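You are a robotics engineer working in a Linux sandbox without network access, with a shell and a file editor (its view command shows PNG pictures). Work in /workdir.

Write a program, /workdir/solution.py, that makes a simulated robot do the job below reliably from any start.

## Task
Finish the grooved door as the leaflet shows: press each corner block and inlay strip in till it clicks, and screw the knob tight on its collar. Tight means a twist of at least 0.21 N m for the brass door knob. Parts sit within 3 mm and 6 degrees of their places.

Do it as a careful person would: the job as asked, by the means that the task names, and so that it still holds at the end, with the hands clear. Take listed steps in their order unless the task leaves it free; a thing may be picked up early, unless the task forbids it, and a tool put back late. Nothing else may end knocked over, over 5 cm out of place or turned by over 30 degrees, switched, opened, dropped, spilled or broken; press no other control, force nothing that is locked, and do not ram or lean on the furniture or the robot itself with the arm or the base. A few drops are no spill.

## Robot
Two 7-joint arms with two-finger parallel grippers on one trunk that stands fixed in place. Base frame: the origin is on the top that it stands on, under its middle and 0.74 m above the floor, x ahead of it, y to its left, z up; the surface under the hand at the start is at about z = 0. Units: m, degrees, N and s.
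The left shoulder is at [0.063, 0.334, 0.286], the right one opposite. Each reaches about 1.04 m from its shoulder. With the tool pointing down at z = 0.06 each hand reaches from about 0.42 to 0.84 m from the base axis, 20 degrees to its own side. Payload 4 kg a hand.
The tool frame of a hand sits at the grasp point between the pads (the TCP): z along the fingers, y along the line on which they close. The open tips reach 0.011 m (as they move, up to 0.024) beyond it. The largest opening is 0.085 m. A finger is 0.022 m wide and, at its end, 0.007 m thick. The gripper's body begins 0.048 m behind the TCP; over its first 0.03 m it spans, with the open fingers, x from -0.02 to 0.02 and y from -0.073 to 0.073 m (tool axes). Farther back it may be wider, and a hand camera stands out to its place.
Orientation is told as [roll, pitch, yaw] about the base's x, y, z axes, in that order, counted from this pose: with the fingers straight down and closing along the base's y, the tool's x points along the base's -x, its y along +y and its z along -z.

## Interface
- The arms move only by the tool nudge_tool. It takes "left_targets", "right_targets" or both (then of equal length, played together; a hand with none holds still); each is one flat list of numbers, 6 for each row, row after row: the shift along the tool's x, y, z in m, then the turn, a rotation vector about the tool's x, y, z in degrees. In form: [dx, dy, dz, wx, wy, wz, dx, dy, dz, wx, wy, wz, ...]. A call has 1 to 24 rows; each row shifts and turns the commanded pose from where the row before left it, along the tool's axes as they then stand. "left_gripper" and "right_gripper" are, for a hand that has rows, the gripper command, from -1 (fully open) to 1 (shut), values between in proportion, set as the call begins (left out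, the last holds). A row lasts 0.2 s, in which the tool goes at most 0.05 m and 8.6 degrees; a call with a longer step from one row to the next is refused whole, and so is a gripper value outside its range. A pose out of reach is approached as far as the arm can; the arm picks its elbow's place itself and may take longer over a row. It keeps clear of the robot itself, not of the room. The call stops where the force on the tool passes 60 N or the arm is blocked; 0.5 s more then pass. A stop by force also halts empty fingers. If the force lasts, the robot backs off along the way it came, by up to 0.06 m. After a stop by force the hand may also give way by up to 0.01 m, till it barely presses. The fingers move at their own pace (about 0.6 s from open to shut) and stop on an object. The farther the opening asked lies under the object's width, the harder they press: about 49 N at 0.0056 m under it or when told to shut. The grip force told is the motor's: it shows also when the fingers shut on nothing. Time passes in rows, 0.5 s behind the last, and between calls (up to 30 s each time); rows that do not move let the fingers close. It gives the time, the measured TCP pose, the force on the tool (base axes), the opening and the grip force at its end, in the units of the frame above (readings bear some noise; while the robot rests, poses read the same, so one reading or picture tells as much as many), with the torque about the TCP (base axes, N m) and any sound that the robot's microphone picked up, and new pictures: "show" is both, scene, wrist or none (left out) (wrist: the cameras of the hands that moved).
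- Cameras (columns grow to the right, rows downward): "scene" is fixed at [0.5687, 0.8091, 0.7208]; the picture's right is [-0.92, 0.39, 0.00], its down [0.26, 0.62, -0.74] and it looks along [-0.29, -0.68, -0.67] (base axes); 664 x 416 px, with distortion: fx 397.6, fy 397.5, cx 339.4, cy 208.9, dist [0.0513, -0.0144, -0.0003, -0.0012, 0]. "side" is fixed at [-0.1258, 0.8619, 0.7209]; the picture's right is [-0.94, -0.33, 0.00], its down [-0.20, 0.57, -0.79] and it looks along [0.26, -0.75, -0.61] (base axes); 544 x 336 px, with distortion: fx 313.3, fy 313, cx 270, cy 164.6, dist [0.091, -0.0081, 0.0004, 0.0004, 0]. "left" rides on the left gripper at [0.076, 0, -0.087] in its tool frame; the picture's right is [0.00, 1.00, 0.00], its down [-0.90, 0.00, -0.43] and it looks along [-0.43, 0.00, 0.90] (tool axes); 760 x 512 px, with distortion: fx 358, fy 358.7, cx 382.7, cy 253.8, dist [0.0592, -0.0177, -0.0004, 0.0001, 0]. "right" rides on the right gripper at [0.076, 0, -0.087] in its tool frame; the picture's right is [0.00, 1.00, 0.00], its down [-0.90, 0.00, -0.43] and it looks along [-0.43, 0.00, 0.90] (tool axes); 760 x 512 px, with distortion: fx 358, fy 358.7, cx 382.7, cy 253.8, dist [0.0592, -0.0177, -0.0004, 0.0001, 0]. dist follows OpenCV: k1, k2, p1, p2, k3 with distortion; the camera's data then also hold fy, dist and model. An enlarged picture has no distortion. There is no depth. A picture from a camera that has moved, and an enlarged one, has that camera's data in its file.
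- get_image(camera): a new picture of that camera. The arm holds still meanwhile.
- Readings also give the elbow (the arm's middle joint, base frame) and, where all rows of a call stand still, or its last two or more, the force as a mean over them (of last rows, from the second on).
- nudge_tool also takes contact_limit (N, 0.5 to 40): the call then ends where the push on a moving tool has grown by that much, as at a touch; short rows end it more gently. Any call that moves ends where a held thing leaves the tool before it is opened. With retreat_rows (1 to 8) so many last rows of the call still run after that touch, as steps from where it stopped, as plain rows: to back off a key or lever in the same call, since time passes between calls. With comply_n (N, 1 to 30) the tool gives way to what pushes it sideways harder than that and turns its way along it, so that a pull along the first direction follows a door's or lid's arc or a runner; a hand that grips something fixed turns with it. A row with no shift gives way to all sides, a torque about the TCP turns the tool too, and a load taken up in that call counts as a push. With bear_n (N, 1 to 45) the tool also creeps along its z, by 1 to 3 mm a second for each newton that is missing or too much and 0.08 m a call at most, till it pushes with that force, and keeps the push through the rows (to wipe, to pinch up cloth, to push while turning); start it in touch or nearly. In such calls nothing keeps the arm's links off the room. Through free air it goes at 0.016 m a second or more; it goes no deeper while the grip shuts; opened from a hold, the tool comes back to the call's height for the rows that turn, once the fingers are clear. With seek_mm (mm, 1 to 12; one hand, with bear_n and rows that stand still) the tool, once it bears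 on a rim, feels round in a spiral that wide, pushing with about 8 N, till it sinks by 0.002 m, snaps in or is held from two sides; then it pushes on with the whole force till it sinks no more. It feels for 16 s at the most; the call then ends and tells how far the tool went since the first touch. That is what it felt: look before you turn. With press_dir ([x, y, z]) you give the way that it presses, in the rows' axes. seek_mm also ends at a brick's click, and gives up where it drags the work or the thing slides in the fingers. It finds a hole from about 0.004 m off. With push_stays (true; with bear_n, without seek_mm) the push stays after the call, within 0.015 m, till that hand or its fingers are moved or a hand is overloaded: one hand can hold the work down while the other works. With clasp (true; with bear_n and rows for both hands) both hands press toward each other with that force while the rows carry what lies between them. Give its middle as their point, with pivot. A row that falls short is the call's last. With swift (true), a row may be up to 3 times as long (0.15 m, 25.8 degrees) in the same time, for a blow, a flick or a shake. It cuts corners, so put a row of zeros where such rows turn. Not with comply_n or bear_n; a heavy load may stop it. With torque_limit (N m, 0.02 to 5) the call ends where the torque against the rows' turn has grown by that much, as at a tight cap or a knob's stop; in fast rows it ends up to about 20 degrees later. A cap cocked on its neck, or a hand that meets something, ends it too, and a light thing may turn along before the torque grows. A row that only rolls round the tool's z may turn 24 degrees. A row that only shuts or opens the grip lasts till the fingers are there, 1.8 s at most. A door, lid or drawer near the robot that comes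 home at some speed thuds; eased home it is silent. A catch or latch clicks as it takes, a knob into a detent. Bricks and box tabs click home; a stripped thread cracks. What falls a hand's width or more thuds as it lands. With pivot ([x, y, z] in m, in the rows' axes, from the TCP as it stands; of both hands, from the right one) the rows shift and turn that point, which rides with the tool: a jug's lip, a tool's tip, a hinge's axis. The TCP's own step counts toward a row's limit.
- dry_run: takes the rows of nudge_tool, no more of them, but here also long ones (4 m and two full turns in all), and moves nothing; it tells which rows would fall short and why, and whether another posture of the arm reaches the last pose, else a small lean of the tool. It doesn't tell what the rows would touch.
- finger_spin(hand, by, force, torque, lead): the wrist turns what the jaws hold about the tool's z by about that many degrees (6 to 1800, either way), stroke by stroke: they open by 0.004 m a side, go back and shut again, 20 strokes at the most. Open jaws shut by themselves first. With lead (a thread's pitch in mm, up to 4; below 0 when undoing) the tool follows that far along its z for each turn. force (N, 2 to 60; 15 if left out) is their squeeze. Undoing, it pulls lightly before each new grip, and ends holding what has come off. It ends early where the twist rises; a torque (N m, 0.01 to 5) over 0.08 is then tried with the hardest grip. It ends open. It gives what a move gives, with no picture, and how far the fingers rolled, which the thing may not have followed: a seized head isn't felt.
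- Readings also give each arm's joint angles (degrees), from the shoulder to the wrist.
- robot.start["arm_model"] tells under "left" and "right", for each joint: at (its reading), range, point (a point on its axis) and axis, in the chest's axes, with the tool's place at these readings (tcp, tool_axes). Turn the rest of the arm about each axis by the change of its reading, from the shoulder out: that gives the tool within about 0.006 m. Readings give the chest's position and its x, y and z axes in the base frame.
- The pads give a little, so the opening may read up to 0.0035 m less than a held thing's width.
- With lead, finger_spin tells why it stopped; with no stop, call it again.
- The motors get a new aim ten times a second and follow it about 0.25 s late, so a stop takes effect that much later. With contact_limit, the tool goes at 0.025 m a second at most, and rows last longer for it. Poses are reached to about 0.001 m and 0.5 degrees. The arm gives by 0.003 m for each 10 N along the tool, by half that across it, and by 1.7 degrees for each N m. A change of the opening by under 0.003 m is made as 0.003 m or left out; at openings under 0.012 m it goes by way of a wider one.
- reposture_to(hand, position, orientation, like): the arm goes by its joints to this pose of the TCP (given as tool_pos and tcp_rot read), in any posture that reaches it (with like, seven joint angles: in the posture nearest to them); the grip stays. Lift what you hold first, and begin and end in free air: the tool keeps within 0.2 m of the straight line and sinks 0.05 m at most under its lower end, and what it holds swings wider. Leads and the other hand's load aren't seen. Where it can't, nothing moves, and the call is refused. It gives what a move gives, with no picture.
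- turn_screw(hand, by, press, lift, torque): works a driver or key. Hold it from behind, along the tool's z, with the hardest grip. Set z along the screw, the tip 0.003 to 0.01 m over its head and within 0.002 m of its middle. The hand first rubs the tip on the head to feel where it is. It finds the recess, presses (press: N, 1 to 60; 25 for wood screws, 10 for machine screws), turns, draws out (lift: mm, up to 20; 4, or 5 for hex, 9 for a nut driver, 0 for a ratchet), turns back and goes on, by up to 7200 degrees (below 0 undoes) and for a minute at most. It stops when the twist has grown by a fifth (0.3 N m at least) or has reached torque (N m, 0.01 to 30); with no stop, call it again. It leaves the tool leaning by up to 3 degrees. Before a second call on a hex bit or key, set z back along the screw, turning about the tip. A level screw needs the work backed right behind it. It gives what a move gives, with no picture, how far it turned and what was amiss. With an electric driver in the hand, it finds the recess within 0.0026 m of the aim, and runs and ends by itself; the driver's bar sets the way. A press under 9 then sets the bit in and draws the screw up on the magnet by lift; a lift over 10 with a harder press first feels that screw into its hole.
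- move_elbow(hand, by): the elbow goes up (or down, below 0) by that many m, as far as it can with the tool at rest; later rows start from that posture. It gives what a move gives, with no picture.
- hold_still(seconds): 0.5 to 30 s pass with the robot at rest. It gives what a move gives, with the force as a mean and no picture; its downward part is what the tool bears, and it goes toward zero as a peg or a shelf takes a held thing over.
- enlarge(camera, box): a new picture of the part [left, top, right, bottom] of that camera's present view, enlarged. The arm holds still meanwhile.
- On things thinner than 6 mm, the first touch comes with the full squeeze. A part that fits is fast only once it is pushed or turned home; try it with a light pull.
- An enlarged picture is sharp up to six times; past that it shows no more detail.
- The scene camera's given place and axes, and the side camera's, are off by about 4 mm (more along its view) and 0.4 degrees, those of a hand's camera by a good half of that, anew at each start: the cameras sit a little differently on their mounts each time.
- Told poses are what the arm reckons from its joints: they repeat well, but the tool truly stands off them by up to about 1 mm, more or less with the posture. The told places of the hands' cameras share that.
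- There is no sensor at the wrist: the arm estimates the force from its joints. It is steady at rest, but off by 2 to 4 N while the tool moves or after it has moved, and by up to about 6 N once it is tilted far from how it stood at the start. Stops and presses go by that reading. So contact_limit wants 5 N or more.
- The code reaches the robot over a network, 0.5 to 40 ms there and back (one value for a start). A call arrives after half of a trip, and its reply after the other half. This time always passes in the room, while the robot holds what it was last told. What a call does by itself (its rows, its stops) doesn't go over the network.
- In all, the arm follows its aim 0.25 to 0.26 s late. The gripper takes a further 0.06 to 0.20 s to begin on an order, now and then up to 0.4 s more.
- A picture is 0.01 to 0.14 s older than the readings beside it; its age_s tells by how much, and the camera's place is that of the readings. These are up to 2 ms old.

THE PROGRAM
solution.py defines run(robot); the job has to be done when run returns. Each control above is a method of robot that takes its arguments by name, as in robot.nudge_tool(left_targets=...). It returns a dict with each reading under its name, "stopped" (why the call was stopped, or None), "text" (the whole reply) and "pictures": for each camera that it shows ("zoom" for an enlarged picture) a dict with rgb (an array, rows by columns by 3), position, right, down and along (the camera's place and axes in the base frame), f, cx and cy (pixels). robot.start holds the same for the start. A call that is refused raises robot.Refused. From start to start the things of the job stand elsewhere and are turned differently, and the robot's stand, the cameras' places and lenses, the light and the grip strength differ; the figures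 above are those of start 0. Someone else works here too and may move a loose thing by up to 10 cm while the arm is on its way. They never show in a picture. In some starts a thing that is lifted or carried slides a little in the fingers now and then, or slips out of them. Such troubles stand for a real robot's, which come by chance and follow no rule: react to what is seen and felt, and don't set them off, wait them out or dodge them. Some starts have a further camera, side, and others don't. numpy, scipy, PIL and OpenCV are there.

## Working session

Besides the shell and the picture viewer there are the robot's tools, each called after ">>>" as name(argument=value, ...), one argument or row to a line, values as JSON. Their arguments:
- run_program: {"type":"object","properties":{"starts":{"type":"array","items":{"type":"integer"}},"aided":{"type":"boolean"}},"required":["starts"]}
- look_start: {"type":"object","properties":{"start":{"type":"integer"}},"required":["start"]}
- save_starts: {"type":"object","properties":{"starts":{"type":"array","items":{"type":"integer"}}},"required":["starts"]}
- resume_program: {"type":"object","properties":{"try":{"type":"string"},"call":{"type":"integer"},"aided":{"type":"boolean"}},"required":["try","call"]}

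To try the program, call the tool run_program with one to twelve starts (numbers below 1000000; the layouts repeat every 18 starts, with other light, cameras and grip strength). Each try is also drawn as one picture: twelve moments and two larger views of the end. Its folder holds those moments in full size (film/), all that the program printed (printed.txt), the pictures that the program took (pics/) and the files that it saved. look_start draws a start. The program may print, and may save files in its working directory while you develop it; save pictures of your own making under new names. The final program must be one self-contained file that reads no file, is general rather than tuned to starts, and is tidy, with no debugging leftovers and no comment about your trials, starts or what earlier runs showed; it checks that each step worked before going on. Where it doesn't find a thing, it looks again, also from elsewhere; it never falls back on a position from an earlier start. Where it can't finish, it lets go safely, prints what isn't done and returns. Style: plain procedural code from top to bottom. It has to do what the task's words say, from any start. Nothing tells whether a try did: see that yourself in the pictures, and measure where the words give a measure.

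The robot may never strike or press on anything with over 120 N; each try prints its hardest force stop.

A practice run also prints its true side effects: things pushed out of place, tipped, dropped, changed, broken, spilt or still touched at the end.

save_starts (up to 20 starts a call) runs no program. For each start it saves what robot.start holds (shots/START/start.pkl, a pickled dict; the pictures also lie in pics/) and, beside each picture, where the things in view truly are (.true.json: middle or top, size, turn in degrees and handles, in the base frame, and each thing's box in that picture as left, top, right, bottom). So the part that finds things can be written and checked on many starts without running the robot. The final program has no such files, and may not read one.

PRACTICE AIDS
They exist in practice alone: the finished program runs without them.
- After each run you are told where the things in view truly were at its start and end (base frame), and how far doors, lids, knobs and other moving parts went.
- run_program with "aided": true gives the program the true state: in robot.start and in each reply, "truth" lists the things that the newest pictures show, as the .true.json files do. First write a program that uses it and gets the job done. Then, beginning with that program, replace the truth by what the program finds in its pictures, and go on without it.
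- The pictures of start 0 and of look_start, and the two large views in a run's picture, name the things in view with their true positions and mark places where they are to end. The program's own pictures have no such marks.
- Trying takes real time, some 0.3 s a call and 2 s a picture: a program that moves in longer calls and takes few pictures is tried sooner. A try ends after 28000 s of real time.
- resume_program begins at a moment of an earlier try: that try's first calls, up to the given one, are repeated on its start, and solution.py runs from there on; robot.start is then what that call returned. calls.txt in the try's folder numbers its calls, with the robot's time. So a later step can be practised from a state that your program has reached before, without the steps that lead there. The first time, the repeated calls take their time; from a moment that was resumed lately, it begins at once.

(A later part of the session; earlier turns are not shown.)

```bash
cd /workdir; cat dev/src/70_seating* dev/src/80_knob* dev/src/90_run*; cat dev/hooks.py
```

```text
# ---------------------------------------------------------------- putting parts in their seats

# How far above its seat a part first meets the door, its neighbours or the stud, and how far above it it comes to rest.
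MEETS = {"block": TENON, "collar": STUD_TOP - DOOR_TOP, "knob": 0.010, **{kind: 0.010 for kind in STRIP_LENGTH}}
RESTS_AT = {"block": 0.0012, "collar": 0.0, "knob": 0.0064, **{kind: 0.0018 for kind in STRIP_LENGTH}}


def see_door(view, held=()):
    """The door's pose as a close view of it and its blocks shows it; the pose known so far if the view shows too little."""
    heads = [place(seat, SHAPES[kind].pieces[0]) for kind, seat in SEATS[:S.done] if kind == "block"]
    others = solids_of(part for part in seated_parts() if part.kind != "block")
    result = fit(make_shape(*heads, lines=DOOR_LINES, spacing=0.003, most=30), S.door, [view],
                 [0.003, 0.003, 0.002, 0.4, 0.4, 0.7], [0.002, 0.001, 0.0005, 0.00025], None, others + list(held))
    if result.share < 0.5 or result.count < 20:
        return S.door
    S.door = shift(*result.pose[:2, 3]) @ turn(Z, heading(result.pose[:3, 0]))
    return result.pose


def aim(hand, seat):
    """Measures the held part and the door with the same camera; gives the tool pose in which the part would be seated."""
    load = S.load[hand]
    view = measure_grip(hand)
    if view.focal[0] > 1.1 * S.lens[hand].focal[0]:
        view = look(hand)
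    return see_door(view, moved(view.tool @ load.grip, SHAPES[load.kind].solids)) @ seat @ inv(load.grip)


def missed_seat(kind, seat):
    """Notes that a part is not in its seat and that the place needs a new look; gives the trouble to raise."""
    S.placed, S.lost_at = False, (S.door @ seat)[:3, 3]
    return Trouble("the %s is not in its seat" % kind)


def line_up(hand, seat):
    """Brings the held part to just above its seat; gives the tool pose in which it would be seated."""
    above, goal = shift(0, 0, MEETS[S.load[hand].kind] + 0.004), aim(hand, seat)
    move(hand, shift(0, 0, 0.02) @ above @ goal)
    if feel_towards(hand, above @ goal, 0.005, 10) < 0.004:
        for share in (1.0, 0.5, 0.5):
            move_exactly(hand, above @ goal, 0.0004, 0.25)
            change = step_between(goal, aim(hand, seat))
            goal = goal @ twist(share * change)
            if norm(change[:3]) < 0.0008 and norm(change[3:]) < 1.5:
                break
        if norm(change[:3]) < 0.004 and norm(change[3:]) < 3:
            move_exactly(hand, above @ goal, 0.0004, 0.25)
            return goal
    raise missed_seat(S.load[hand].kind, seat)


def insert(hand, seat):
    """Lowers the held part into its seat until it rests, and lets it go."""
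    kind = S.load[hand].kind

    def is_in():
        return S.snaps or tool_pose(hand)[2, 3] - goal[2, 3] < RESTS_AT[kind] + 0.0018

    for _ in range(2):
        goal = line_up(hand, seat)
        feel_towards(hand, shift(0, 0, RESTS_AT[kind] - 0.003) @ goal, 0.002, 12)
        if not is_in():
            nudge(hand, [np.zeros(6)] * 3, bear_n=10, seek_mm=3, press_dir=down_for(hand))
            check_load(hand)
        if is_in():
            let_go(hand)
            rise(hand, 0.03)
            return
        rise(hand, MEETS[kind] + 0.03)
    raise missed_seat(kind, seat)


def see_on_stud(hand, kind, seat):
    """Where the collar or the knob sits on the stud, and how high above its seat."""
    shape = SHAPES[kind]
    door = see_door(look(hand), moved(S.door @ seat, shape.solids))
    guesses = [door @ seat @ shift(0, 0, height) for height in np.linspace(0, RESTS_AT[kind], 3)]
    result = best_fit(shape, guesses, [look(hand, place(guesses[1], shape.corners))], [0.0007, 0.0007, 0.003, 1, 1, 0],
                      [0.001, 0.0005, 0.00025], door, moved(door, [DOOR_SLAB]))
    if result.share < 0.45:
        raise missed_seat(kind, seat)
    return result.pose[:3, 3], step_between(door @ seat, result.pose)[2]


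def check_collar(seat):
    post = plan_look((S.door @ seat)[:3, 3], 0.19, np.arange(0, 360, 45))
    if not post:
        raise Trouble("no camera can get a view of the stud")
    if see_on_stud(take_view(post), "collar", seat)[1] > 0.004:
        raise missed_seat("collar", seat)


def plan_press(point):
    """A posture for pressing down on a point with the tips of shut fingers."""
    choices = []
    for tilt in (0, 15, -15, 30, -30):
        for hand, yaw in product(HANDS, range(0, 360, 30)):
            tool = tips_at(point, heading(-tool_pose(hand)[:3, 0]) + yaw, tilt)
            posture = best_posture(hand, [shift(0, 0, 0.025) @ tool, tool])
            if posture:
                posture.cost += abs(tilt) / 15 + reach_cost(hand, point) + is_parked(hand)
                choices.append(posture)
        if choices and cheapest(choices).cost < 2:
            break
    if not choices:
        raise Trouble("no way to press on the seat")
    return cheapest(choices)


def press(point):
    """Feels for a part's top at a point and presses there, harder and harder, until it clicks.

    Tells how far above the point the finger tips ended.
    """
    plan = plan_press(point)
    hand, flush = plan.hand, plan.poses[1]
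    go_alone(plan)
    set_opening(hand, 0)
    feel_towards(hand, shift(0, 0, -0.0035) @ flush)
    if -0.002 < tool_pose(hand)[2, 3] - flush[2, 3] < 0.004:
        for force in (25, 35, 45):
            if not S.snaps:
                nudge(hand, [np.zeros(6)] * 5, bear_n=force, press_dir=down_for(hand))
        if not S.snaps:
            nudge(hand, [np.r_[down_for(hand), 0, 0, 0] * 0.001] * 4)
    height = tool_pose(hand)[2, 3] - flush[2, 3]
    rise(hand, 0.05)
    return height


def press_home(kind, seat):
    """Presses a part that lies in its seat until it clicks and sits flush."""
    reach, heights = 0.35 * STRIP_LENGTH.get(kind, 0), []
    for along in (0, reach, -reach):
        heights.append(press(place(S.door @ seat, [along, 0, HEAD_TOP])))
        if S.snaps and abs(heights[-1]) < 0.0015:
            return
        if not S.snaps and not -0.002 < heights[-1] < 0.004:
            break
    if not S.snaps and np.abs(heights).max() > 0.0006:
        raise missed_seat(kind, seat)


# ---------------------------------------------------------------- the knob

THREAD_PITCH = 0.001
TIGHT = 0.4  # N m: over the 0.21 asked for by as much as the wrist's estimate may be off
KNOB_GRIP = SimpleNamespace(kind="knob", width=0.030)


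def plan_stroke(knob):
    """The posture from which a hand can turn the knob far in one stroke, with its tool as upright as can be."""
    for tilt, sweep in ((0, 180), (0, 120), (15, 120), (15, 90), (22, 120), (22, 90), (30, 90), (30, 60)):
        choices = []
        for hand, yaw, side in product(HANDS, range(0, 360, 15), {tilt, -tilt}):
            grip = turn(Z, yaw) @ shift(0, 0, 0.021) @ DOWN @ turn(Y, side) @ shift(0, 0, 0.006 - tip_depth(KNOB_GRIP.width))
            poses = [knob @ turn(Z, -angle) @ grip for angle in (0, -8, *range(15, sweep + 1, 15))]
            posture = best_posture(hand, [shift(0, 0, HOVER) @ poses[0]] + poses)
            if posture:
                posture.grip, posture.sweep = grip, sweep
                posture.cost += reach_cost(hand, knob[:3, 3])
                choices.append(posture)
        if choices:
            return cheapest(choices)
    raise Trouble("no way to turn the knob")


def turn_knob(plan, knob):
    """Turns the knob round the stud, stroke by stroke, until it withstands the twist through several small steps."""
    hand, stopped = plan.hand, False

    def row(degrees):
        return step_between(plan.grip, shift(0, 0, -THREAD_PITCH * degrees / 360) @ turn(Z, -degrees) @ plan.grip)

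    def twist_in_step():
        nudge(hand, [row(3)])
        return S.reading[hand + "_ft_torque"][2]

    def turn_back():
        angle = (60 - heading((inv(knob) @ tool_pose(hand) @ inv(plan.grip))[:3, 0])) % 360 - 60
        move_through(hand, [knob @ turn(Z, -each) @ plan.grip for each in [*np.arange(angle - 8, -4, -8), -6, 0]])

    idle_twist = np.mean([twist_in_step() for _ in range(12)])
    for _ in range(8 + 2600 // plan.sweep):
        turn_back()
        close_on(hand, KNOB_GRIP)
        twists = []
        while stopped and len(twists) < 12:
            twists.append(twist_in_step() - idle_twist)
            if sum(twists[-6:]) / 6 > TIGHT:
                return
        stopped = nudge(hand, [row(7.5)] * int((plan.sweep - 3 * len(twists)) / 7.5), torque_limit=TIGHT)
        let_go(hand, 0.006)
    raise Trouble("the knob did not get tight")


def screw_tight(seat):
    """Screws the knob that sits on the stud down, and checks that it lies on its collar."""
    plan = plan_stroke(S.door @ seat)
    hand = plan.hand
    set_opening(hand, KNOB_GRIP.width + 0.016)
    go_alone(plan)
    middle, _ = see_on_stud(hand, "knob", seat)
    knob = shift(*(middle - (S.door @ seat)[:3, 3])[:2]) @ S.door @ seat
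    move_exactly(hand, shift(0, 0, 0.028) @ knob @ plan.grip)
    if feel_towards(hand, knob @ plan.grip) > 0.0025:
        raise Trouble("the fingers met something on the way to the knob")
    try:
        turn_knob(plan, knob)
    finally:
        if S.load[hand]:
            let_go(hand, 0.006)
    rise(hand, HOVER)
    if see_on_stud(hand, "knob", seat)[1] > 0.002:
        raise Trouble("the knob is not down on its collar")


# ---------------------------------------------------------------- the job

def holder():
    return next((hand for hand in HANDS if S.load[hand]), None)


def take_hold(kind, seat):
    """Picks a part of the kind up, or at least slides one to where it can be picked up."""
    part = find(kind, (S.door @ seat)[:3, 3])
    plan = plan_grasp(part, seat)
    if plan:
        pick_up(part, plan)
    else:
        drag(part, seat)


def fetch(kind, seat):
    """Gets a part of the kind into a hand that can seat it; gives the posture for doing so."""
    for _ in range(12):
        hand = holder()
        if not hand:
            take_hold(kind, seat)
        elif S.load[hand].mishaps >= 2:
            set_down(hand)
        else:
            measure_grip(hand)
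            seating = plan_seating(hand, S.load[hand], seat)
            if seating:
                return seating
            handover = kind in STRIP_LENGTH and plan_handover(hand, seat)
            if handover:
                hand_over(handover)
            else:
                set_down(hand)
    raise Trouble("the %s could not be gripped for its seat" % kind)


def fit_part(kind, seat):
    """Takes the next part to its seat, unless it has got there already, and makes it fast."""
    if holder() or not S.placed:
        S.placed = False
        seating = fetch(kind, seat)
        go_alone(seating)
        S.placed = True
        insert(seating.hand, seating.seat)
    if kind == "knob":
        screw_tight(seat)
    elif kind == "collar":
        check_collar(seat)
    else:
        press_home(kind, seat)


def persist(tries, step, *arguments):
    """Tries a step until it works, backing off after each mishap; tells whether it did."""
    for _ in range(tries):
        try:
            step(*arguments)
            return True
        except Trouble as trouble:
            print("Mishap: %s." % trouble)
            back_off()
    return False


def get_ready():
    """Learns where the cameras sit and where the door and everything round it lie."""
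    for hand in HANDS:
        calibrate_camera(hand)
    if not locate_leaflet(locate_door(), 0.025):
        S.leaflet = moved(S.door, [LEAFLET_ZONE])
    S.parking = {hand: find_parking(hand) for hand in HANDS}
    survey()


def lay_aside():
    if holder():
        set_down(holder())


def lower_and_let_go(hand):
    """Puts the held part down on whatever lies under it."""
    nudge(hand, rows_through(hand, [shift(0, 0, -tool_pose(hand)[2, 3]) @ tool_pose(hand)], 0.005), contact_limit=6)
    let_go(hand)
    rise(hand, HOVER)


def clear_hands():
    for hand in sorted(HANDS, key=is_parked):
        park(hand)


def run(robot):
    start = robot.start
    S.robot, S.reading, S.random = robot, start, np.random.default_rng(1)
    S.arms = {hand: read_arm(start, hand) for hand in HANDS}
    S.mount, S.load = dict.fromkeys(HANDS, CAMERA_MOUNT), dict.fromkeys(HANDS)
    S.lens = {hand: make_view(start["pictures"][hand], hand) for hand in HANDS}
    S.leaflet_pose, S.leaflet, S.boards = None, [], []
    S.loose, S.hunches, S.not_there, S.shunned, S.done, S.snaps = [], [], [], [], 0, 0
    if persist(2, get_ready):
        for kind, seat in SEATS:
            S.snaps, S.placed, S.lost_at = 0, False, None
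            if not persist(12, fit_part, kind, seat):
                break
            S.done += 1
        if not persist(2, lay_aside) and holder():
            persist(1, lower_and_let_go, holder())
        persist(3, clear_hands)
    if S.done < len(SEATS):
        print("Not done: %s." % ", ".join(kind for kind, _ in SEATS[S.done:]))
    else:
        print("The door is finished.")


# ================= dev hooks (never in the final file) =================
import pickle, time, traceback, functools, sys
cv2.setNumThreads(1)
np.set_printoptions(precision=4, suppress=True, linewidth=200)
MM = np.array([1e3, 1e3, 1e3, 1, 1, 1])
DBG = SimpleNamespace(n=0, truth={}, tag='', calls=0, depth=0, stack=[])
CALLF = open('calls.pkl', 'wb'); LOGF = open('log.txt', 'a')
def log(*a): print('[%.0f #%d]' % (S.reading['t'], DBG.calls) + ' ' * DBG.depth, *a, file=LOGF, flush=True)
def notes(r=None):
    r = r or S.reading
    return [l[:200] for l in r['text'].split('\n') if not l.startswith(('t:', 'head pan', 'left_', 'right_', 'chest', 'stops so')) and 'joints allow' not in l]
def st(h, tag=''):
    r = S.reading; log(tag, r[h+'_tool_pos'], r[h+'_tcp_rot'], 'F', r[h+'_force'], 'T', r[h+'_ft_torque'], 'w', r[h+'_grip_width'])
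def state():
    keep = {k: getattr(S, k, None) for k in ('door', 'mount', 'leaflet', 'leaflet_pose', 'boards', 'done', 'not_there', 'load', 'arms', 'parking', 'snaps')}
    keep['loose'] = [SimpleNamespace(**{a: b for a, b in vars(p).items() if a != 'view'}) for p in getattr(S, 'loose', [])]
    return keep
def _trouble(self, *a):
    Exception.__init__(self, *a); self.told = 1; log('X', sys._getframe(1).f_code.co_name, 'TROUBLE', *a)
Trouble.__init__ = _trouble
_make_view = make_view
def make_view(picture, hand=None):
    v = _make_view(picture, hand)
    DBG.n += 1; v.n = DBG.n
    d = dict(picture); d['rgb'] = cv2.imencode('.png', np.asarray(picture['rgb'])[..., ::-1])[1]
    pickle.dump(dict(picture=d, hand=hand, reading={k: x for k, x in S.reading.items() if k != 'pictures'}, S=state(), tag='/'.join(DBG.stack), truth=DBG.truth, call=DBG.calls), open('v%03d.pkl' % DBG.n, 'wb'))
    return v
class Spy:
    def __init__(s, robot): s.r = robot; s.start = robot.start; s.Refused = robot.Refused
    def __getattr__(s, name):
        def call(**k):
            out = getattr(s.r, name)(**k)
            DBG.calls += 1
            pickle.dump((name, k, {a: b for a, b in out.items() if a not in ('pictures', 'truth')}), CALLF); CALLF.flush()
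            if 'truth' in out and out.get('pictures'): DBG.truth = out['truth']
            if name not in ('get_image', 'enlarge', 'dry_run'):
                n = notes(out)
                if n: print('[%.0f #%d]   ! %s: %s' % (out['t'], DBG.calls, name, n), file=LOGF, flush=True)
            return out
        return call
def brief(x):
    if isinstance(x, np.ndarray) and x.shape == (4, 4): return 'P(%s|%s)' % (np.round(x[:3, 3] * 1e3, 1), np.round(Rotation.from_matrix(x[:3, :3]).as_euler('xyz', degrees=True), 1))
    if isinstance(x, np.ndarray): return str((x * MM).round(2) if x.shape == (6,) else x.round(4))
    if isinstance(x, float): return '%.4f' % x
    if isinstance(x, SimpleNamespace):
        if hasattr(x, 'rgb'): return 'v%d' % x.n
        return '{' + ' '.join('%s=%s' % (k, brief(v.round() if k == 'joints' else v)) for k, v in vars(x).items() if k in ('hand', 'kind', 'pose', 'joints', 'cost', 'gap', 'load', 'grip', 'opening', 'share', 'count', 'giving', 'taking', 'merit', 'sweep')) + '}'
    if isinstance(x, (list, tuple)): return '[%d]' % len(x)
    return str(x)
def trace(name, args=True, enter=False, after=None):
    f = globals()[name]
    @functools.wraps(f)
    def g(*a, **k):
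        t0 = time.process_time()
        if enter: log('>', name, *(brief(x) for x in a if args))
        DBG.stack.append(name); DBG.depth += enter
        try: r = f(*a, **k)
        except Trouble as e:
            DBG.stack.pop(); DBG.depth -= enter
            if not hasattr(e, 'told'): e.told = 1; log('X', name, 'TROUBLE', e)
            raise
        DBG.stack.pop(); DBG.depth -= enter
        cpu = time.process_time() - t0
        if not enter or r is not None or after: log('<', name, *(brief(x) for x in a if args and not enter), '->', brief(r), after(r, *a) if after else '', '(cpu %.1f)' % cpu if cpu > 1 else '')
        return r
    globals()[name] = g
_fit = fit
def fit(*a, **k):
    r = _fit(*a, **k); DBG.fit = r; return r
_best_fit = best_fit
def best_fit(*a):
    r = _best_fit(*a); DBG.fit = r; return r
lastfit = lambda *a: 'share %.2f n %d v%d' % (DBG.fit.share, DBG.fit.count, DBG.n)
def tool_state(r, hand, *a):
    x = S.reading; return '%s F%s w%s' % (brief(tool_pose(hand)), x[hand + '_force'], x[hand + '_grip_width'])
for n in ('fit_part', 'pick_up', 'hand_over', 'set_down', 'insert', 'press_home', 'screw_tight', 'back_off', 'search_near', 'drag'):
    if n in globals(): trace(n, enter=True, args=n in ('fit_part', 'search_near'))
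trace('survey', enter=True, after=lambda r: '%s boards %d ' % (brief(S.door), len(S.boards)) + ' '.join('%s%s' % (p.kind, middle_of(p)[:2].round(3)) for p in S.loose))
trace('examine', args=False, after=lambda r, p: brief(p) + ' v%d' % DBG.n)
trace('recognise', args=False)
for n in ('plan_handover', 'find_door', 'plan_stroke', 'plan_laying'): trace(n, args=False)
_plan_grasp = plan_grasp
def plan_grasp(*a):
    r = _plan_grasp(*a)
    if not DBG.stack or DBG.stack[-1] not in ('plan_laying', 'drag'): log('< plan_grasp ->', brief(r))
    return r
trace('take_posture')
trace('calibrate_camera', after=lambda r, h: brief(step_between(CAMERA_MOUNT, S.mount[h])))
trace('see_load', args=False, after=lambda r, h, o, v: 'grip change %s %s' % (brief(step_between(tool_pose(o) @ S.load[o].grip, r)), lastfit()))
trace('see_door', args=False, after=lastfit); trace('see_on_stud', args=False, after=lambda r, *a: '%s %.1f %s' % (r[0], r[1] * 1e3, lastfit()))
trace('aim', args=False, after=lambda r, h, s: 'to go ' + brief(step_between(tool_pose(h), r)))
for n in ('feel_towards', 'close_on'): trace(n, args=False, after=tool_state)
trace('press', args=False)
_nudge = nudge
def nudge(hand, rows, **o):
    r = _nudge(hand, rows, **o)
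    if 'bear_n' in o or 'torque_limit' in o: log('nudge', {a: b for a, b in o.items() if a != 'press_dir'}, tool_state(r, hand), 'T', S.reading[hand + '_ft_torque'])
    return r
_run = run
def run(robot):
    try: _run(Spy(robot))
    finally: log('END seated', S.done, 'cpu %.0f' % time.process_time())
```

```bash
cd /workdir; cat dev/src/52_finding* dev/src/55_looking*
```

```text
# ---------------------------------------------------------------- finding things in pictures

# Mixes of the red, green and blue tones that make a material stand out.
BRASS, SILVER, STEEL, BLUISH = (0.9, 0.5, -1), (-0.3, 0, 1.2), (-1.2, 0, 0.2), (-3, 0, 3)
DARK, LAMINATE = (-0.3, -0.4, -0.3), (1.5, -1.5, 0)
SILVER_KINDS = ("long strip", "short strip", "collar")

# How the parts look from above: the kind, a bonus for outlines that little else shares, the height of the outline
# on the table, its colour, size and turns.
OUTLINES = [("block", 0, 0.012, BRASS, (0.025, 0.025), np.arange(0, 90, 10)),
            ("block", -0.1, 0.014, BRASS, (0.021,), [0]),
            ("knob", 0, 0.022, BRASS, (0.031,), [0]),
            ("collar", 0, 0.006, STEEL, (0.035,), [0]),
            ("collar", 0, 0.007, BLUISH, (0.035,), [0]),
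            ("long strip", 0.094, 0.011, SILVER, (0.215, 0.014), np.arange(0, 180, 2.5)),
            ("short strip", 0, 0.011, SILVER, (0.111, 0.014), np.arange(0, 180, 4)),
            ("brass strip", 0.035, 0.011, BRASS, (0.150, 0.014), np.arange(0, 180, 3))]

# How well an outline has to match to be worth a close look, to be taken for a part, and to leave no doubt.
FAINT, LIKELY, SURE = 0.45, 0.68, 0.8


def tipped(degrees, directions):
    return [turn(Z, direction) @ turn(X, degrees) for direction in directions]


# The ways in which a part can lie: flat on the ground, the usual ways first, and last propped on something.
FINE, COARSE = np.arange(0, 360, 22.5), np.arange(0, 360, 45)
STRIP_RESTS = [[turn(X, roll) for roll in rolls] for rolls in ((0, 90, -90, 180), (62, -62), (30, -30, 60, -60, 90, -90, 135, -135, 180))]
RESTS = {"block": [[np.eye(4), turn(X, 180)] + tipped(37, COARSE[::2]),
                   tipped(0, FINE[1:4]) + tipped(180, FINE[1:4]) + tipped(37, FINE) + tipped(90, FINE),
                   tipped(20, COARSE) + tipped(65, COARSE) + tipped(135, FINE) + tipped(160, COARSE)
                   + [pose @ turn(Z, 45) for pose in tipped(30, COARSE) + tipped(150, COARSE)]],
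         "knob": [[np.eye(4), turn(X, 180)], tipped(90, FINE), tipped(30, COARSE) + tipped(65, FINE) + tipped(130, COARSE)],
         "collar": [[np.eye(4)], tipped(25, COARSE) + tipped(50, COARSE) + tipped(85, COARSE)],
         **{kind: STRIP_RESTS for kind in STRIP_LENGTH}}


def middle_of(part):
    return place(part.pose, SHAPES[part.kind].middle)


def spine_of(part):
    """Points along the middle of a part."""
    along = np.outer(np.linspace(-0.5, 0.5, 21), X) * STRIP_LENGTH.get(part.kind, 0)
    return place(part.pose, SHAPES[part.kind].middle + along)


def overlap(part, other):
    return min(distance_to(solids_of([a]), spine_of(b)[1:-1]).min() for a, b in ((part, other), (other, part))) < 0.002


def still_needed(kind):
    return sum(each == kind for each, _ in SEATS[S.done:])


def ground_under(points, more=()):
    """The heights of the table, the boards, the door, its cleats or more solids at some places."""
    places, heights = np.atleast_2d(points)[:, :2], 0.0
    for planes in moved(S.door, [DOOR_SLAB] + CLEATS) + board_solids() + list(more):
        upward = planes[planes[:, 2] > 0.1]
        top = (-(places @ upward[:, :2].T + upward[:, 3]) / upward[:, 2]).min(1)
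        heights = np.maximum(heights, top * (distance_to([planes], np.c_[places, top]) < 1e-6))
    return heights


def bridge(kind, middle, yaw):
    """The height under the middle and the pitch of a strip that lies across the highest things on both sides of it."""
    along, fixed = np.linspace(0.05, 0.5, 20) * STRIP_LENGTH[kind], solids_of(seated_parts()) + moved(S.door, [STUD])
    behind, ahead = (ground_under(middle + side * np.outer(along, turn(Z, yaw)[:3, 0]), fixed) for side in (-1, 1))
    slopes = (ahead - behind[:, None]) / (along + along[:, None])
    heights = ahead - slopes * along
    return heights.max(), -np.degrees(np.arctan(slopes.flat[heights.argmax()]))


def resting_poses(kind, seen, yaw, rests, eye, propped=False):
    """Poses in which a part would lie on the ground, or stand in a slot, and show at the point seen from the eye."""
    shape, poses = SHAPES[kind], []
    ground, pitch = bridge(kind, seen, yaw) if propped and kind in STRIP_LENGTH else (ground_under(seen)[0], 0)
    for rest in rests:
        axes, heights = turn(Z, yaw) @ turn(Y, pitch) @ rest, place(rest, shape.corners)[:, 2]
        feet = [ground]
        if ground > 0 and rest[2, 2] > 0.99 and kind not in ("knob", "collar"):
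            feet = [ground - TENON] + feet * (kind == "block")
        for foot in feet:
            spot = seen + (eye - seen) * (foot + 0.75 * np.ptp(heights) - seen[2]) / (eye[2] - seen[2])
            poses.append(shift(*(spot - place(axes, shape.middle))[:2], foot - heights.min()) @ axes)
    return poses


def is_seated_part(kind, seen, yaw, eye):
    """Whether an outline seen from the eye is that of seated parts of the same metal."""
    points = seen + np.outer(np.linspace(-0.5, 0.5, 21), turn(Z, yaw)[:3, 0]) * STRIP_LENGTH.get(kind, 0)
    points += (eye - points) * (DOOR_TOP + 0.008 - seen[2]) / (eye[2] - seen[2])
    alike = [part for part in seated_parts() if (part.kind in SILVER_KINDS) == (kind in SILVER_KINDS)]
    return (distance_to(solids_of(alike), points) < 0.003).mean() > 0.5


def find_parts(views, area, known=()):
    """Roughly where the views show loose parts in an area, besides the known ones, and hunches of where else some might lie.

    Places at which a close look found nothing count for less.
    """
    candidates = []
    for (kind, bonus, height, colour, size, yaws), lift in product(OUTLINES, (0, 0.012, 0.024) if S.done else (0, 0.012)):
        for match in match_outline(views, area, height + lift, colour, size, yaws, 7) if still_needed(kind) else ():
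            seen, yaw = match.pose[:3, 3] + (height + lift) * Z, heading(match.pose[:3, 0])
            eye = min((view.eye for view in views), key=lambda eye: norm(eye - seen))
            pose = resting_poses(kind, seen, yaw, [np.eye(4)], eye)[0]
            merit = match.response + bonus - 3.5 * lift * (ground_under(seen)[0] == 0)
            part = SimpleNamespace(kind=kind, pose=pose, seen=seen, yaw=yaw, merit=merit, failures=0)
            part.merit -= 0.15 * sum(other.kind == kind and overlap(part, other) for other in S.not_there)
            if part.merit > FAINT and not is_seated_part(kind, seen, yaw, eye):
                candidates.append(part)
    parts, hunches = [], []
    for part in sorted(candidates, key=lambda part: -part.merit):
        rivals = [other for other in hunches if other.kind == part.kind]
        counted = parts + list(known) * bool(part.merit < SURE)
        if not any(overlap(part, other) for other in parts + list(known) + rivals):
            if part.merit > LIKELY and sum(other.kind == part.kind for other in counted) < still_needed(part.kind):
                parts.append(part)
            elif len(rivals) < 3:
                hunches.append(part)
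    return parts, hunches


def recognise(kind, part, views):
    """Fits a kind of part to close views of a roughly known one, trying the ways in which it can lie."""
    blockers = moved(S.door, [DOOR_SLAB]) + board_solids() + S.leaflet
    best = SimpleNamespace(share=0.0, score=-np.inf)
    for rests in RESTS[kind]:
        propped = rests is RESTS[kind][-1]
        raised = [0.003 * len(views), 12, 12] if propped else [0.0003, 1.2, 1.2]
        result = best_fit(SHAPES[kind], resting_poses(kind, part.seen, part.yaw, rests, views[0].eye, propped), views,
                          [0.006, 0.004, *raised, 3 if kind in STRIP_LENGTH else 12],
                          [0.002, 0.001, 0.0005, 0.0005 if views[1:] else 0.00025], turn(Z, part.yaw), blockers)
        result.kind, result.propped = kind, propped
        if result.score > best.score + 6 and result.share > best.share + 0.1 * propped \
                and not any(overlap(result, other) for other in seated_parts()):
            best = result
        if best.share > 0.7:
            break
    return best


def table_area():
    corners = place(S.door, box(TABLE_X, TABLE_Y, [0]))
    return np.column_stack([corners.min(0) + 0.01, corners.max(0) - 0.01])[:2]


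def find_boards(views):
    """The two boards, one beyond each end of the door."""
    xs, (low, high) = table_area()
    found = {}
    for (kind, shape), (end, ys) in product(BOARDS.items(), enumerate([(low, S.door[1, 3] - 0.19), (S.door[1, 3] + 0.19, high)])):
        match, = match_outline(views, (xs, ys), BOARD_TOP, DARK, np.ptp(shape.corners, axis=0)[:2],
                               heading(S.door[:3, 0]) + np.arange(-16, 17, 2))
        nearest = sorted(views, key=lambda view: norm(view.eye - match.pose[:3, 3]))[:4]
        best = match
        for offsets in (np.outer(np.arange(-0.024, 0.025, 0.008), Y), np.outer(np.arange(-0.008, 0.009, 0.004), X)):
            best = best_fit(shape, [best.pose @ shift(*offset) for offset in offsets], nearest,
                            [0.004, 0.004, 0, 0, 0, 1.5], [0.0015, 0.0007])
        found[kind, end] = best
        found[kind, end].kind = kind
    pairs = [[found[kind, end] for kind, end in zip(BOARDS, ends)] for ends in ((0, 1), (1, 0))]
    return [board for board in max(pairs, key=lambda pair: pair[0].share + pair[1].share) if board.share > 0.3]


def find_door(views):
    """The door's pose, or None."""
    match, = match_outline(views, ((-0.1, 0.75), (-0.65, 0.65)), DOOR_TOP, LAMINATE, (0.216, 0.38), np.arange(-30, 31, 2))
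    result = fit(DOOR, match.pose, views, [0.006, 0.006, 0, 0, 0, 2], [0.003, 0.002, 0.001])
    return result.pose if match.response > 0.22 and match.response + result.share > 0.7 else None


def find_leaflet(views, guess=None):
    """The leaflet's pose, close to a guess or anywhere behind the door, found by its white margin; or None."""
    guess, (depth, width, angle) = (S.door @ shift(0.195), (0.085, 0.2, 12)) if guess is None else (guess, (0.025, 0.035, 2))
    poses = [guess @ turn(Z, yaw) for yaw in range(-angle, angle + 1, 2)]
    places = box(np.arange(-depth, depth, 0.005), np.arange(-width, width, 0.008), [0]) @ guess[:3, :3].T
    rim = LEAFLET.points[::4]
    inwards = np.cross(LEAFLET.tangents[::4], np.cross(*np.diff(LEAFLET_FACE[:3], axis=0)))
    inwards *= 0.005 / norm(inwards, axis=1, keepdims=True)
    merit = np.zeros((len(poses), len(places))) - 0.3 * norm(places, axis=1)
    for view, (index, pose) in product(views, enumerate(poses)):
        inner, outer = (project(view, place(pose, rim + side * inwards) + places[:, None])[0] for side in (1, -1))
        contrast = (sample(view.tone, inner) - sample(view.tone, outer)).min(-1)
        merit[index] += (np.tanh(np.maximum(contrast, 0) / 0.3) * in_picture(view, inner) * in_picture(view, outer)).mean(1)
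    index, spot = np.unravel_index(merit.argmax(), merit.shape)
    result = fit(LEAFLET, shift(*places[spot]) @ poses[index], views, [0.004, 0.006, 0, 0, 0, 1.5], [0.002, 0.001])
    sides = fit(LEAFLET_SIDES, result.pose, views, [0] * 6, [0.001])
    return result.pose if result.share > 0.3 and sides.share * sides.count > 10 else None
# ---------------------------------------------------------------- looking

def lens_at(hand, pose):
    """What a hand's camera would see with the tool at a pose."""
    camera = pose @ S.mount[hand]
    return SimpleNamespace(**{**vars(S.lens[hand]), "camera": camera, "eye": camera[:3, 3]})


def look(hand, points=None, margin=0.015):
    """A picture from a hand's camera; enlarged round the points if any are given."""
    if points is not None:
        lens = lens_at(hand, tool_pose(hand))
        pixels, depth = project(lens, points)
        size = np.array(lens.rgb.shape[1::-1], float)
        border = margin * lens.focal[0] / np.median(depth)
        low, high = np.clip(pixels.min(0) - border, 0, size), np.clip(pixels.max(0) + border, 0, size)
        half = size / 2 * max(((high - low) / size).max(), 0.2)
        if half[0] < 0.4 * size[0]:
            middle = np.clip((low + high) / 2, half, size - half)
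            corners = [int(value) for value in np.r_[middle - half, middle + half]]
            return make_view(S.robot.enlarge(camera=hand, box=corners)["pictures"]["zoom"], hand)
    return make_view(S.robot.get_image(camera=hand)["pictures"][hand], hand)


def corners_of(part):
    return place(part.pose, SHAPES[part.kind].corners)


def calibrate_camera(hand):
    """Finds where the camera really sits on the hand from how it sees the open fingers."""
    a, tip = opening_of(hand) / 2, tip_depth(opening_of(hand))
    outline = [(side * x, z) for side in (-1, 1) for x, z in ((0.0109, tip - 0.0372), (0.0109, tip - 0.0021), (0.0088, tip))]
    pads = make_shape(*[np.array([(x, side * y, z) for x, z in outline for y in ys])
                        for side in (-1, 1) for ys in ((a, a + 0.0015), (a + 0.0015, a + 0.0066))])
    view = look(hand)
    view.blockers = []
    result = best_fit(pads, [view.tool @ shift(0, 0, z) for z in (-0.004, 0, 0.004)], [view],
                      [0.003] * 3 + [0.01] * 3, [0.002, 0.001, 5e-4, 2e-4, 1e-4], view.tool)
    if result.share > 0.45:
        S.mount[hand] = inv(result.pose) @ view.camera


def camera_pose(hand, eye, yaw, pitch):
    """The tool pose that puts the camera at the eye; the pitch tips the camera's view back towards straight down."""
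    axes = turn(Z, yaw) @ turn(Y, pitch) @ DOWN
    return shift(*(eye - place(axes, S.mount[hand][:3, 3]))) @ axes


def reach_cost(hand, point):
    """Prefers the nearer arm, and the one that is at work already."""
    return 2 * norm((point - S.arms[hand].points[0])[:2]) + 0.3 * (not is_parked(OTHER[hand]))


def plan_look(target, nearest, yaws):
    """The posture in which an empty hand's camera best sees the target, from as near as there is room; or None.

    The tool is turned to one of the yaws, by preference to an early one.
    """
    for distance in nearest + np.array([0, 0.07, 0.14, 0.21]):
        choices = []
        for hand, (rank, yaw), (slant, pitch) in product(HANDS, enumerate(yaws), ((20, 0), (15, 20), (35, 0), (0, 15), (45, -15))):
            eye = target + place(turn(Z, yaw) @ turn(Y, -slant), [0, 0, distance])
            if S.load[hand] or hidden(S.leaflet + MAST + trunks(), target[None] + 0.01 * Z, eye, 0.005)[0]:
                continue
            posture = best_posture(hand, [camera_pose(hand, eye, yaw, pitch)], finger_spheres(WIDEST), TRAVEL_FLOOR)
            if posture:
                posture.cost += 0.15 * (rank // 2) + 0.02 * abs(slant - 20) + reach_cost(hand, target)
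                choices.append(posture)
        if choices:
            return cheapest(choices)


def take_view(posture):
    """Takes a camera to its post, with the fingers out of its sight; tells whose it is."""
    go_alone(posture)
    set_opening(posture.hand, WIDEST)
    return posture.hand


def table_cells():
    xs, ys = (np.arange(low + 0.04, high - 0.03, 0.025) for low, high in (TABLE_X, TABLE_Y))
    cells = place(S.door, box(xs, ys, [0.01]))
    return cells[distance_to(S.leaflet + MAST + trunks(), cells) > 0.015]


def cells_seen(lens, cells, blockers):
    seen = in_picture(lens, project(lens, cells)[0], 25) & (norm(cells - lens.eye, axis=1) < 1.3 * lens.eye[2])
    seen[seen] = ~hidden(blockers + S.leaflet, cells[seen], lens.eye, 0.005)
    return seen


def look_over(cells, weights, height):
    """Pictures from above that together show the cells, as far as their weights make it worth while."""
    fingers = [solid(piece) for piece in finger_pieces(WIDEST)]
    choices = []
    for _ in range(200):
        eye = cells[S.random.choice(len(cells), p=weights / weights.sum())] + [*S.random.normal(0, 0.04, 2), height]
        hand = "left" if eye[1] + S.random.normal(0, 0.04) > S.door[1, 3] / 2 else "right"
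        pose = camera_pose(hand, eye, S.random.uniform(0, 360), S.random.choice([5, 15]))
        posture = best_posture(hand, [pose], finger_spheres(WIDEST), TRAVEL_FLOOR)
        if posture and posture.cost < 2.5 and not S.load[hand]:
            posture.seen = cells_seen(lens_at(hand, pose), cells, moved(pose, fingers) + MAST + trunks())
            choices.append(posture)
    plan, wanted = [], weights.copy()
    while choices and len(plan) < 12:
        posture = max(choices, key=lambda choice: wanted @ choice.seen / (4 + choice.cost))
        if wanted @ posture.seen < 0.015 * weights.sum():
            break
        plan.append(posture)
        wanted[posture.seen] *= 0.05
    views = []
    for posture in sorted(plan, key=lambda posture: (is_parked(posture.hand), posture.hand, posture.joints[6])):
        try:
            if S.mount[take_view(posture)] is CAMERA_MOUNT:
                calibrate_camera(posture.hand)
            views.append(look(posture.hand))
        except Trouble:
            back_off()
    return views


def locate_door():
    """Finds the door in pictures of all cameras, if need be from higher up; gives the views used."""
    views = []
    for attempt in range(4):
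        if attempt:
            hand = HANDS[attempt % 2]
            move(hand, shift(-0.06, 0, max(0.0, 0.4 - tool_pose(hand)[2, 3])) @ tool_pose(hand))
        views += [look(name) if name in HANDS else make_view(S.robot.get_image(camera=name)["pictures"][name])
                  for name in S.robot.start["pictures"]]
        S.door = find_door(views)
        if S.door is not None:
            return views
    raise Trouble("the door was not found")


def locate_leaflet(views, margin):
    """Finds the leaflet, or finds it better, and notes the room that it takes; tells whether the views show it."""
    pose = find_leaflet(views, S.leaflet_pose)
    if pose is not None:
        S.leaflet_pose, S.leaflet = pose, moved(pose, [LEAFLET_BODY - [0, 0, 0, margin]])
    return pose is not None


def survey():
    """Looks over the table until the leaflet, the boards and all parts that are still needed are found."""
    views = []
    for attempt in range(3):
        cells = table_cells()
        weights = 0.1 ** (sum(cells_seen(view, cells, view.blockers).astype(float) for view in views) + np.zeros(len(cells)))
        if S.leaflet_pose is not None:
            weights[cdist(cells, place(S.leaflet_pose, LEAFLET_FACE[:2])).min(1) < 0.08] *= 8
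        views += look_over(cells, weights, 0.4 - 0.05 * attempt)
        if not views:
            continue
        S.door = fit(DOOR, S.door, views, [0.008, 0.008, 0, 0, 0, 1.5], [0.004, 0.002, 0.001]).pose
        has_leaflet = locate_leaflet(views, 0.001)
        S.boards = find_boards(views)
        S.loose, S.hunches = find_parts(views, table_area())
        if has_leaflet and len(S.boards) == len(BOARDS) and len(S.loose) + S.done == len(SEATS):
            return


def search_near(point):
    """Looks anew at the loose parts round a place."""
    cells = table_cells()
    cells = cells[norm((cells - point)[:, :2], axis=1) < 0.16]
    views = look_over(cells, np.ones(len(cells)), 0.33) if len(cells) else []
    if views:
        table, farther = table_area(), [part for part in S.loose if norm((middle_of(part) - point)[:2]) > 0.14]
        found, S.hunches = find_parts(views, np.clip(point[:2, None] + [-0.26, 0.26], table[:, :1], table[:, 1:]), farther)
        S.loose = found + farther


def examine(part):
    """Takes a close look at a roughly known part; tells whether it is there, and then notes just how it lies.

    A part that is propped up, or has given trouble before, is looked at from the other side as well.
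    """
    def identify(views):
        kinds = ("block", "knob") if part.kind in ("block", "knob") else (part.kind,)
        return max((recognise(kind, part, views) for kind in kinds), key=lambda result: result.score)

    turns = (90, 270, 60, 240, 120, 300, 30, 210, 150, 330, 0, 180) if part.kind in STRIP_LENGTH else range(0, 360, 45)
    post = plan_look(middle_of(part), 0.21, part.yaw + np.array(turns))
    if not post:
        return False
    view = look(take_view(post), corners_of(part), 0.025)
    found = identify([view])
    if found.share > 0.35 and (found.propped or part.failures > 1):
        part.seen = middle_of(found)
        opposite = plan_look(part.seen, 0.21, heading(view.tool[:3, 0]) + np.array([0, 20, -20, 45, -45, 90, -90]))
        if opposite:
            both = identify([view, look(take_view(opposite), corners_of(found), 0.025)])
            found = both if both.share > 0.5 or found.propped else found
    if found.share < 0.5:
        return False
    part.kind, part.pose, part.propped = found.kind, found.pose, found.propped
    part.view, part.seen, part.merit = view, middle_of(found), 1.0
    return True


def find(kind, near):
    """A loose part of a kind, closely examined: one that lies on the door, or else the nearest to a place.

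    A part that has gone missing might lie in the way, so it is looked for first.
    """
    def rank(part):
        on_door = distance_to(moved(S.door, [DOOR_SLAB]), spine_of(part) * [1, 1, 0]).min() < 0.001
        return norm(middle_of(part) - near) + part.failures - 3 * on_door

    surveyed = False
    for _ in range(16):
        if S.lost_at is not None:
            point, S.lost_at = S.lost_at, None
            search_near(point)
        known = sorted((part for part in S.loose if part.kind == kind), key=rank)
        hunches = [part for part in S.hunches if part.kind == kind] if len(known) < still_needed(kind) else []
        if len(known) < still_needed(kind) and not hunches and not surveyed:
            survey()
            surveyed = True
            continue
        if not hunches + known:
            break
        part = (hunches + known)[0]
        part.failures += 1
        is_there = examine(part)
        S.loose, S.hunches = ([other for other in parts if other is not part] for parts in (S.loose, S.hunches))
        if is_there:
            S.loose = [part] + [other for other in S.loose if norm(middle_of(other) - middle_of(part)) > 0.0105]
            if part.kind == kind:
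                return part
        else:
            S.not_there.append(part)
            S.lost_at = middle_of(part) if part.merit > SURE else None
    raise Trouble("no %s was found" % kind)
```

```bash
cd /workdir; grep -n "" runs/027_start206/log.txt | awk -F'[][ ]+' '{print}' | sed -n '/fit_part knob/,$p' | cut -c1-260 | head -120
```

```text
282:[616 #489] > fit_part knob P([   0. -160.   26.]|[0. 0. 0.])
283:[619 #491]  < recognise -> {pose=P([ 159.7 -415.1    2.5]|[ 37.4   0.7 -89.5]) share=0.3193 count=132 kind=block}  (cpu 3.0)
284:[619 #491]  < recognise -> {pose=P([ 173.4 -415.6    0.1]|[-0.1  0.1  0.5]) share=0.9120 count=112 kind=knob}  
285:[619 #491]  < examine -> True {kind=knob pose=P([ 173.4 -415.6    0.1]|[-0.1  0.1  0.5]) merit=1.0000} v98 (cpu 3.2)
286:[619 #491]  < plan_grasp -> {hand=right joints=[-29.  32.   0. 129.   5.  49.   3.] cost=1.6219 gap=0.0539 load={kind=knob grip=P([13.5  0.  36.4]|[167.5  27.5 -25.6])} opening=0.0440}
287:[619 #491]  > pick_up
288:[629 #497]   < feel_towards -> 0.0006 P([ 179.6 -417.5   38.5]|[180.   30.1 -22.1]) F[-0.8, 0.6, -0.4] w0.044 
289:[631 #499]   < close_on -> None P([ 179.7 -417.6   38.6]|[180.   30.  -22.1]) F[-0.4, 0.7, -0.3] w0.0299 
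290:[633 #502]  < see_load -> P([ 173.1 -415.3   57.5]|[-0.1 -0.1  0.7]) grip change [-0.41  0.67 -0.27 -0.05 -0.18  0.14] share 0.79 n 93 v100 
291:[636 #503]  > insert
292:[636 #504]   < see_load -> P([ 329.9 -109.1   99.9]|[ -0.1   0.1 -29.6]) grip change [ 0.12 -0.05  0.05 -0.02 -0.01  0.  ] share 0.81 n 93 v101 
293:[636 #505]   < see_door -> P([329.9  49.4  -0.7]|[-0.2 -0.1  0.2]) share 0.74 n 292 v102 
294:[636 #505]   < aim -> P([ 334.5 -115.9   64.7]|[180.   30.  -52.6]) to go [38.35  0.43 63.25  0.14  0.31  0.12] 
295:[638 #507]   < feel_towards -> 0.0005 P([ 334.1 -116.2   78.9]|[179.8  30.  -52.5]) F[-1.2, 2.8, -0.4] w0.0299 
296:[642 #512]   < see_load -> P([ 330.  -110.7   40.9]|[  0.    0.2 -30.1]) grip change [-0.08  0.   -0.01 -0.03  0.11 -0.  ] share 0.82 n 93 v103 
297:[642 #513]   < see_door -> P([330.6  50.1  -0.6]|[-0.1 -0.1  0.1]) share 0.75 n 202 v104 
298:[642 #513]   < aim -> P([ 335.  -115.4   64.6]|[-179.9   30.   -52.6]) to go [ 7.31 -1.2  13.27 -0.08  0.32 -0.14] 
299:[646 #518]   < feel_towards -> 0.0025 P([ 335.  -115.3   70.5]|[-179.8   30.2  -52.8]) F[1.1, 0.8, 6.7] w0.0299 
300:[649 #520]  > screw_tight
301:[649 #520]   < plan_stroke -> {hand=right joints=[ 39.  23.   0. 121.   0.  36.  36.] cost=1.0616 gap=0.0889 grip=P([ 0.   0.  38.7]|[180.   0.  75.]) sweep=180}  
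302:[654 #523]   < see_door -> P([330.9  50.5   0.3]|[ 0.1 -0.1  0. ]) share 0.71 n 172 v105 
303:[654 #524]   < see_on_stud -> [2] [ 0.3309 -0.1092  0.0324] 6.5 share 0.94 n 98 v106 
304:[660 #529]   < feel_towards -> 0.0007 P([ 331.3 -108.7   64.3]|[179.9   0.   74.9]) F[-0.9, 1.0, -0.8] w0.0455 
305:[672 #544]   < close_on -> None P([ 330.6 -109.6   64.6]|[179.7   0.   75. ]) F[0.6, 2.0, 0.6] w0.0297 
306:[678 #545]   nudge {'torque_limit': 0.4} P([ 330.6 -109.9   64.1]|[ 179.9   -0.1 -105.2]) F[0.4, -2.2, 1.2] w0.0297 T [-0.28, 0.18, -0.03]
307:[686 #550]   < close_on -> None P([ 330.9 -108.7   65. ]|[179.8   0.1  75.4]) F[0.2, 2.9, 0.1] w0.0297 
308:[692 #551]   nudge {'torque_limit': 0.4} P([ 330.3 -110.5   64.7]|[ 179.9   -0.2 -105.1]) F[-0.5, -2.8, 1.0] w0.0297 T [-0.15, -0.15, 0.1]
309:[701 #556]   < close_on -> None P([ 331.  -108.8   64.8]|[179.9  -0.1  74.9]) F[-1.4, 0.9, 2.2] w0.0297 
310:[707 #557]   nudge {'torque_limit': 0.4} P([ 330.2 -110.6   64.6]|[-180.    -0.2 -105.5]) F[-1.0, -4.3, 1.8] w0.0297 T [-0.16, -0.14, -0.05]
311:[717 #562]   < close_on -> None P([ 331.5 -107.1   65. ]|[179.9  -0.2  75.8]) F[-1.4, 3.1, 0.9] w0.0293 
312:[722 #563]   nudge {'torque_limit': 0.4} P([ 329.4 -112.    64.8]|[ 179.9   -0.3 -104.8]) F[-3.3, -9.2, 2.7] w0.0293 T [0.0, -0.09, 0.07]
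313:[731 #568]   < close_on -> None P([ 331.9 -104.5   65.1]|[-180.    -0.3   75.4]) F[-1.7, -0.1, -0.2] w0.0297 
314:[737 #569]   nudge {'torque_limit': 0.4} P([ 330.  -113.6   64.3]|[ 179.7   -0.8 -104.9]) F[-4.7, -15.4, 6.2] w0.0293 T [-0.57, -0.01, 0.06]
315:[746 #574]   < close_on -> None P([ 333.6 -100.6   65.6]|[179.7  -1.   75.7]) F[-1.7, 1.4, 2.8] w0.0297 
316:[753 #575]   nudge {'torque_limit': 0.4} P([ 329.  -115.7   65.1]|[-180.    -0.8 -105.1]) F[-5.7, -27.0, 7.5] w0.0288 T [-0.66, 0.14, -0.14]
317:[764 #580]   X close_on TROUBLE the fingers did not close properly on the knob
318:[764 #580] > back_off
319:[766 #582] > fit_part knob P([   0. -160.   26.]|[0. 0. 0.])
320:[766 #582]  > screw_tight
321:[766 #582]   < plan_stroke -> {hand=right joints=[ 39.  23.   0. 121.   0.  36.  36.] cost=0.8590 gap=0.0889 grip=P([ 0.   0.  38.7]|[180.   0.  75.]) sweep=180}  
322:[768 #585]   < see_door -> P([331.1  49.8   0.3]|[ 0.2 -0.1 -0. ]) share 0.70 n 189 v107 
323:[768 #586]   < see_on_stud -> [2] [ 0.3309 -0.1099  0.0302] 4.3 share 0.93 n 98 v108 
324:[772 #588]   < feel_towards -> 0.0007 P([ 331.1 -109.3   65. ]|[180.    0.1  75.2]) F[0.9, 0.5, 1.5] w0.046 
325:[784 #603]   < close_on -> None P([ 330.9 -110.2   64.9]|[179.9  -0.1  75.2]) F[-1.3, 0.6, 1.6] w0.0299 
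326:[790 #604]   nudge {'torque_limit': 0.4} P([ 330.6 -110.7   64.5]|[-179.9   -0.1 -105.3]) F[2.2, -2.4, 1.0] w0.0299 T [-0.29, 0.36, -0.01]
327:[799 #609]   < close_on -> None P([ 331.  -109.1   65. ]|[180.   -0.1  75.7]) F[0.9, 0.5, 0.8] w0.0299 
328:[804 #610]   nudge {'torque_limit': 0.4} P([ 330.2 -111.4   64.6]|[-179.9   -0.1 -104.9]) F[-1.9, -5.1, 0.8] w0.0299 T [-0.07, -0.15, -0.12]
329:[814 #615]   < close_on -> None P([ 331.3 -107.6   65. ]|[180.   -0.2  75.3]) F[0.3, 1.2, -0.8] w0.0299 
330:[821 #616]   nudge {'torque_limit': 0.4} P([ 329.4 -112.1   64.6]|[ 179.9   -0.2 -104.6]) F[-2.3, -9.3, 2.1] w0.0299 T [-0.2, 0.1, 0.1]
331:[830 #621]   < close_on -> None P([ 331.9 -105.6   65.1]|[-179.7   -0.3   75.3]) F[-2.8, 1.6, 0.7] w0.0299 
332:[836 #622]   nudge {'torque_limit': 0.4} P([ 329.9 -113.4   64.4]|[ 179.8   -0.5 -105.3]) F[-3.6, -14.2, 2.1] w0.0299 T [-0.57, -0.01, -0.06]
333:[845 #627]   < close_on -> None P([ 333.1 -102.1   65.3]|[-180.    -0.9   75.6]) F[-1.6, 1.7, -0.5] w0.0293 
334:[853 #628]   nudge {'torque_limit': 0.4} P([ 329.1 -116.2   64.8]|[ 179.9   -0.8 -104.6]) F[-4.6, -23.8, 5.2] w0.0288 T [-0.73, 0.05, 0.05]
335:[864 #633]   X close_on TROUBLE the fingers did not close properly on the knob
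336:[864 #633] > back_off
337:[866 #635] > fit_part knob P([   0. -160.   26.]|[0. 0. 0.])
338:[866 #635]  > screw_tight
339:[866 #635]   < plan_stroke -> {hand=right joints=[ 39.  23.   0. 121.   0.  36.  36.] cost=0.8469 gap=0.0889 grip=P([ 0.   0.  38.7]|[180.   0.  75.]) sweep=180}  
340:[869 #638]   < see_door -> P([330.5  49.6   0.4]|[ 0.1 -0.1 -0. ]) share 0.71 n 179 v109 
341:[869 #639]   < see_on_stud -> [2] [ 0.3305 -0.11    0.0288] 2.6 share 0.93 n 98 v110 
342:[874 #644]   < feel_towards -> 0.0006 P([ 330.4 -110.    64.1]|[179.9   0.   75.3]) F[-0.7, -0.5, 1.9] w0.046 
343:[886 #659]   < close_on -> None P([ 330.6 -109.5   65.6]|[180.   -0.1  75. ]) F[-1.6, 1.0, 1.5] w0.0299 
344:[892 #660]   nudge {'torque_limit': 0.4} P([ 330.1 -111.2   65.1]|[-179.9   -0.1 -105.4]) F[0.5, -3.1, -0.7] w0.0299 T [-0.16, -0.06, -0.01]
345:[901 #665]   < close_on -> None P([ 331.  -108.9   64.5]|[-179.8   -0.2   75.3]) F[0.8, 1.8, 0.0] w0.0299 
346:[906 #666]   nudge {'torque_limit': 0.4} P([ 330.1 -110.8   64. ]|[-180.    -0.3 -104.7]) F[-0.4, -3.9, -0.6] w0.0299 T [-0.18, -0.03, -0.22]
347:[916 #671]   < close_on -> None P([ 331.6 -107.5   65.5]|[-179.8   -0.3   75.2]) F[-3.0, 1.5, 0.8] w0.0299 
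348:[921 #672]   nudge {'torque_limit': 0.4} P([ 329.5 -111.5   64.9]|[-179.9    0.1 -104.9]) F[-3.5, -5.8, 2.5] w0.0299 T [-0.38, -0.22, 0.15]
349:[931 #677]   < close_on -> None P([ 331.5 -106.3   65.1]|[-179.8   -0.1   75.1]) F[-3.1, 1.3, 0.3] w0.0299 
350:[936 #678]   nudge {'torque_limit': 0.4} P([ 329.6 -112.4   64.9]|[ 180.    -0.6 -105. ]) F[-2.8, -11.9, 5.4] w0.0299 T [-0.42, 0.21, -0.07]
351:[946 #683]   < close_on -> None P([ 332.4 -104.1   65.2]|[-179.6   -0.8   75.6]) F[-4.2, 2.9, 3.0] w0.0299 
352:[947 #684]   ! nudge_tool: ['stopped in row 4 (right hand): the torque grew by the amount asked; the commanded pose is now the measured one']
353:[947 #684]   nudge {'torque_limit': 0.4} P([ 334.2 -104.5   65. ]|[-179.6   -0.7   57.6]) F[-1.1, 2.0, 0.4] w0.0299 T [-0.26, -0.33, -0.55]
354:[952 #688]   < close_on -> None P([ 330.  -110.6   65.5]|[179.9  -0.1  74.8]) F[0.6, 1.0, 1.5] w0.0293 
355:[958 #696]   < see_door -> P([330.5  50.7   0.2]|[ 0.1 -0.1  0. ]) share 0.77 n 172 v111 
356:[958 #697]   < see_on_stud -> [2] [ 0.3307 -0.1089  0.0266] 0.8 share 0.96 n 98 v112 
357:[961 #698] END seated 11 cpu 46
```

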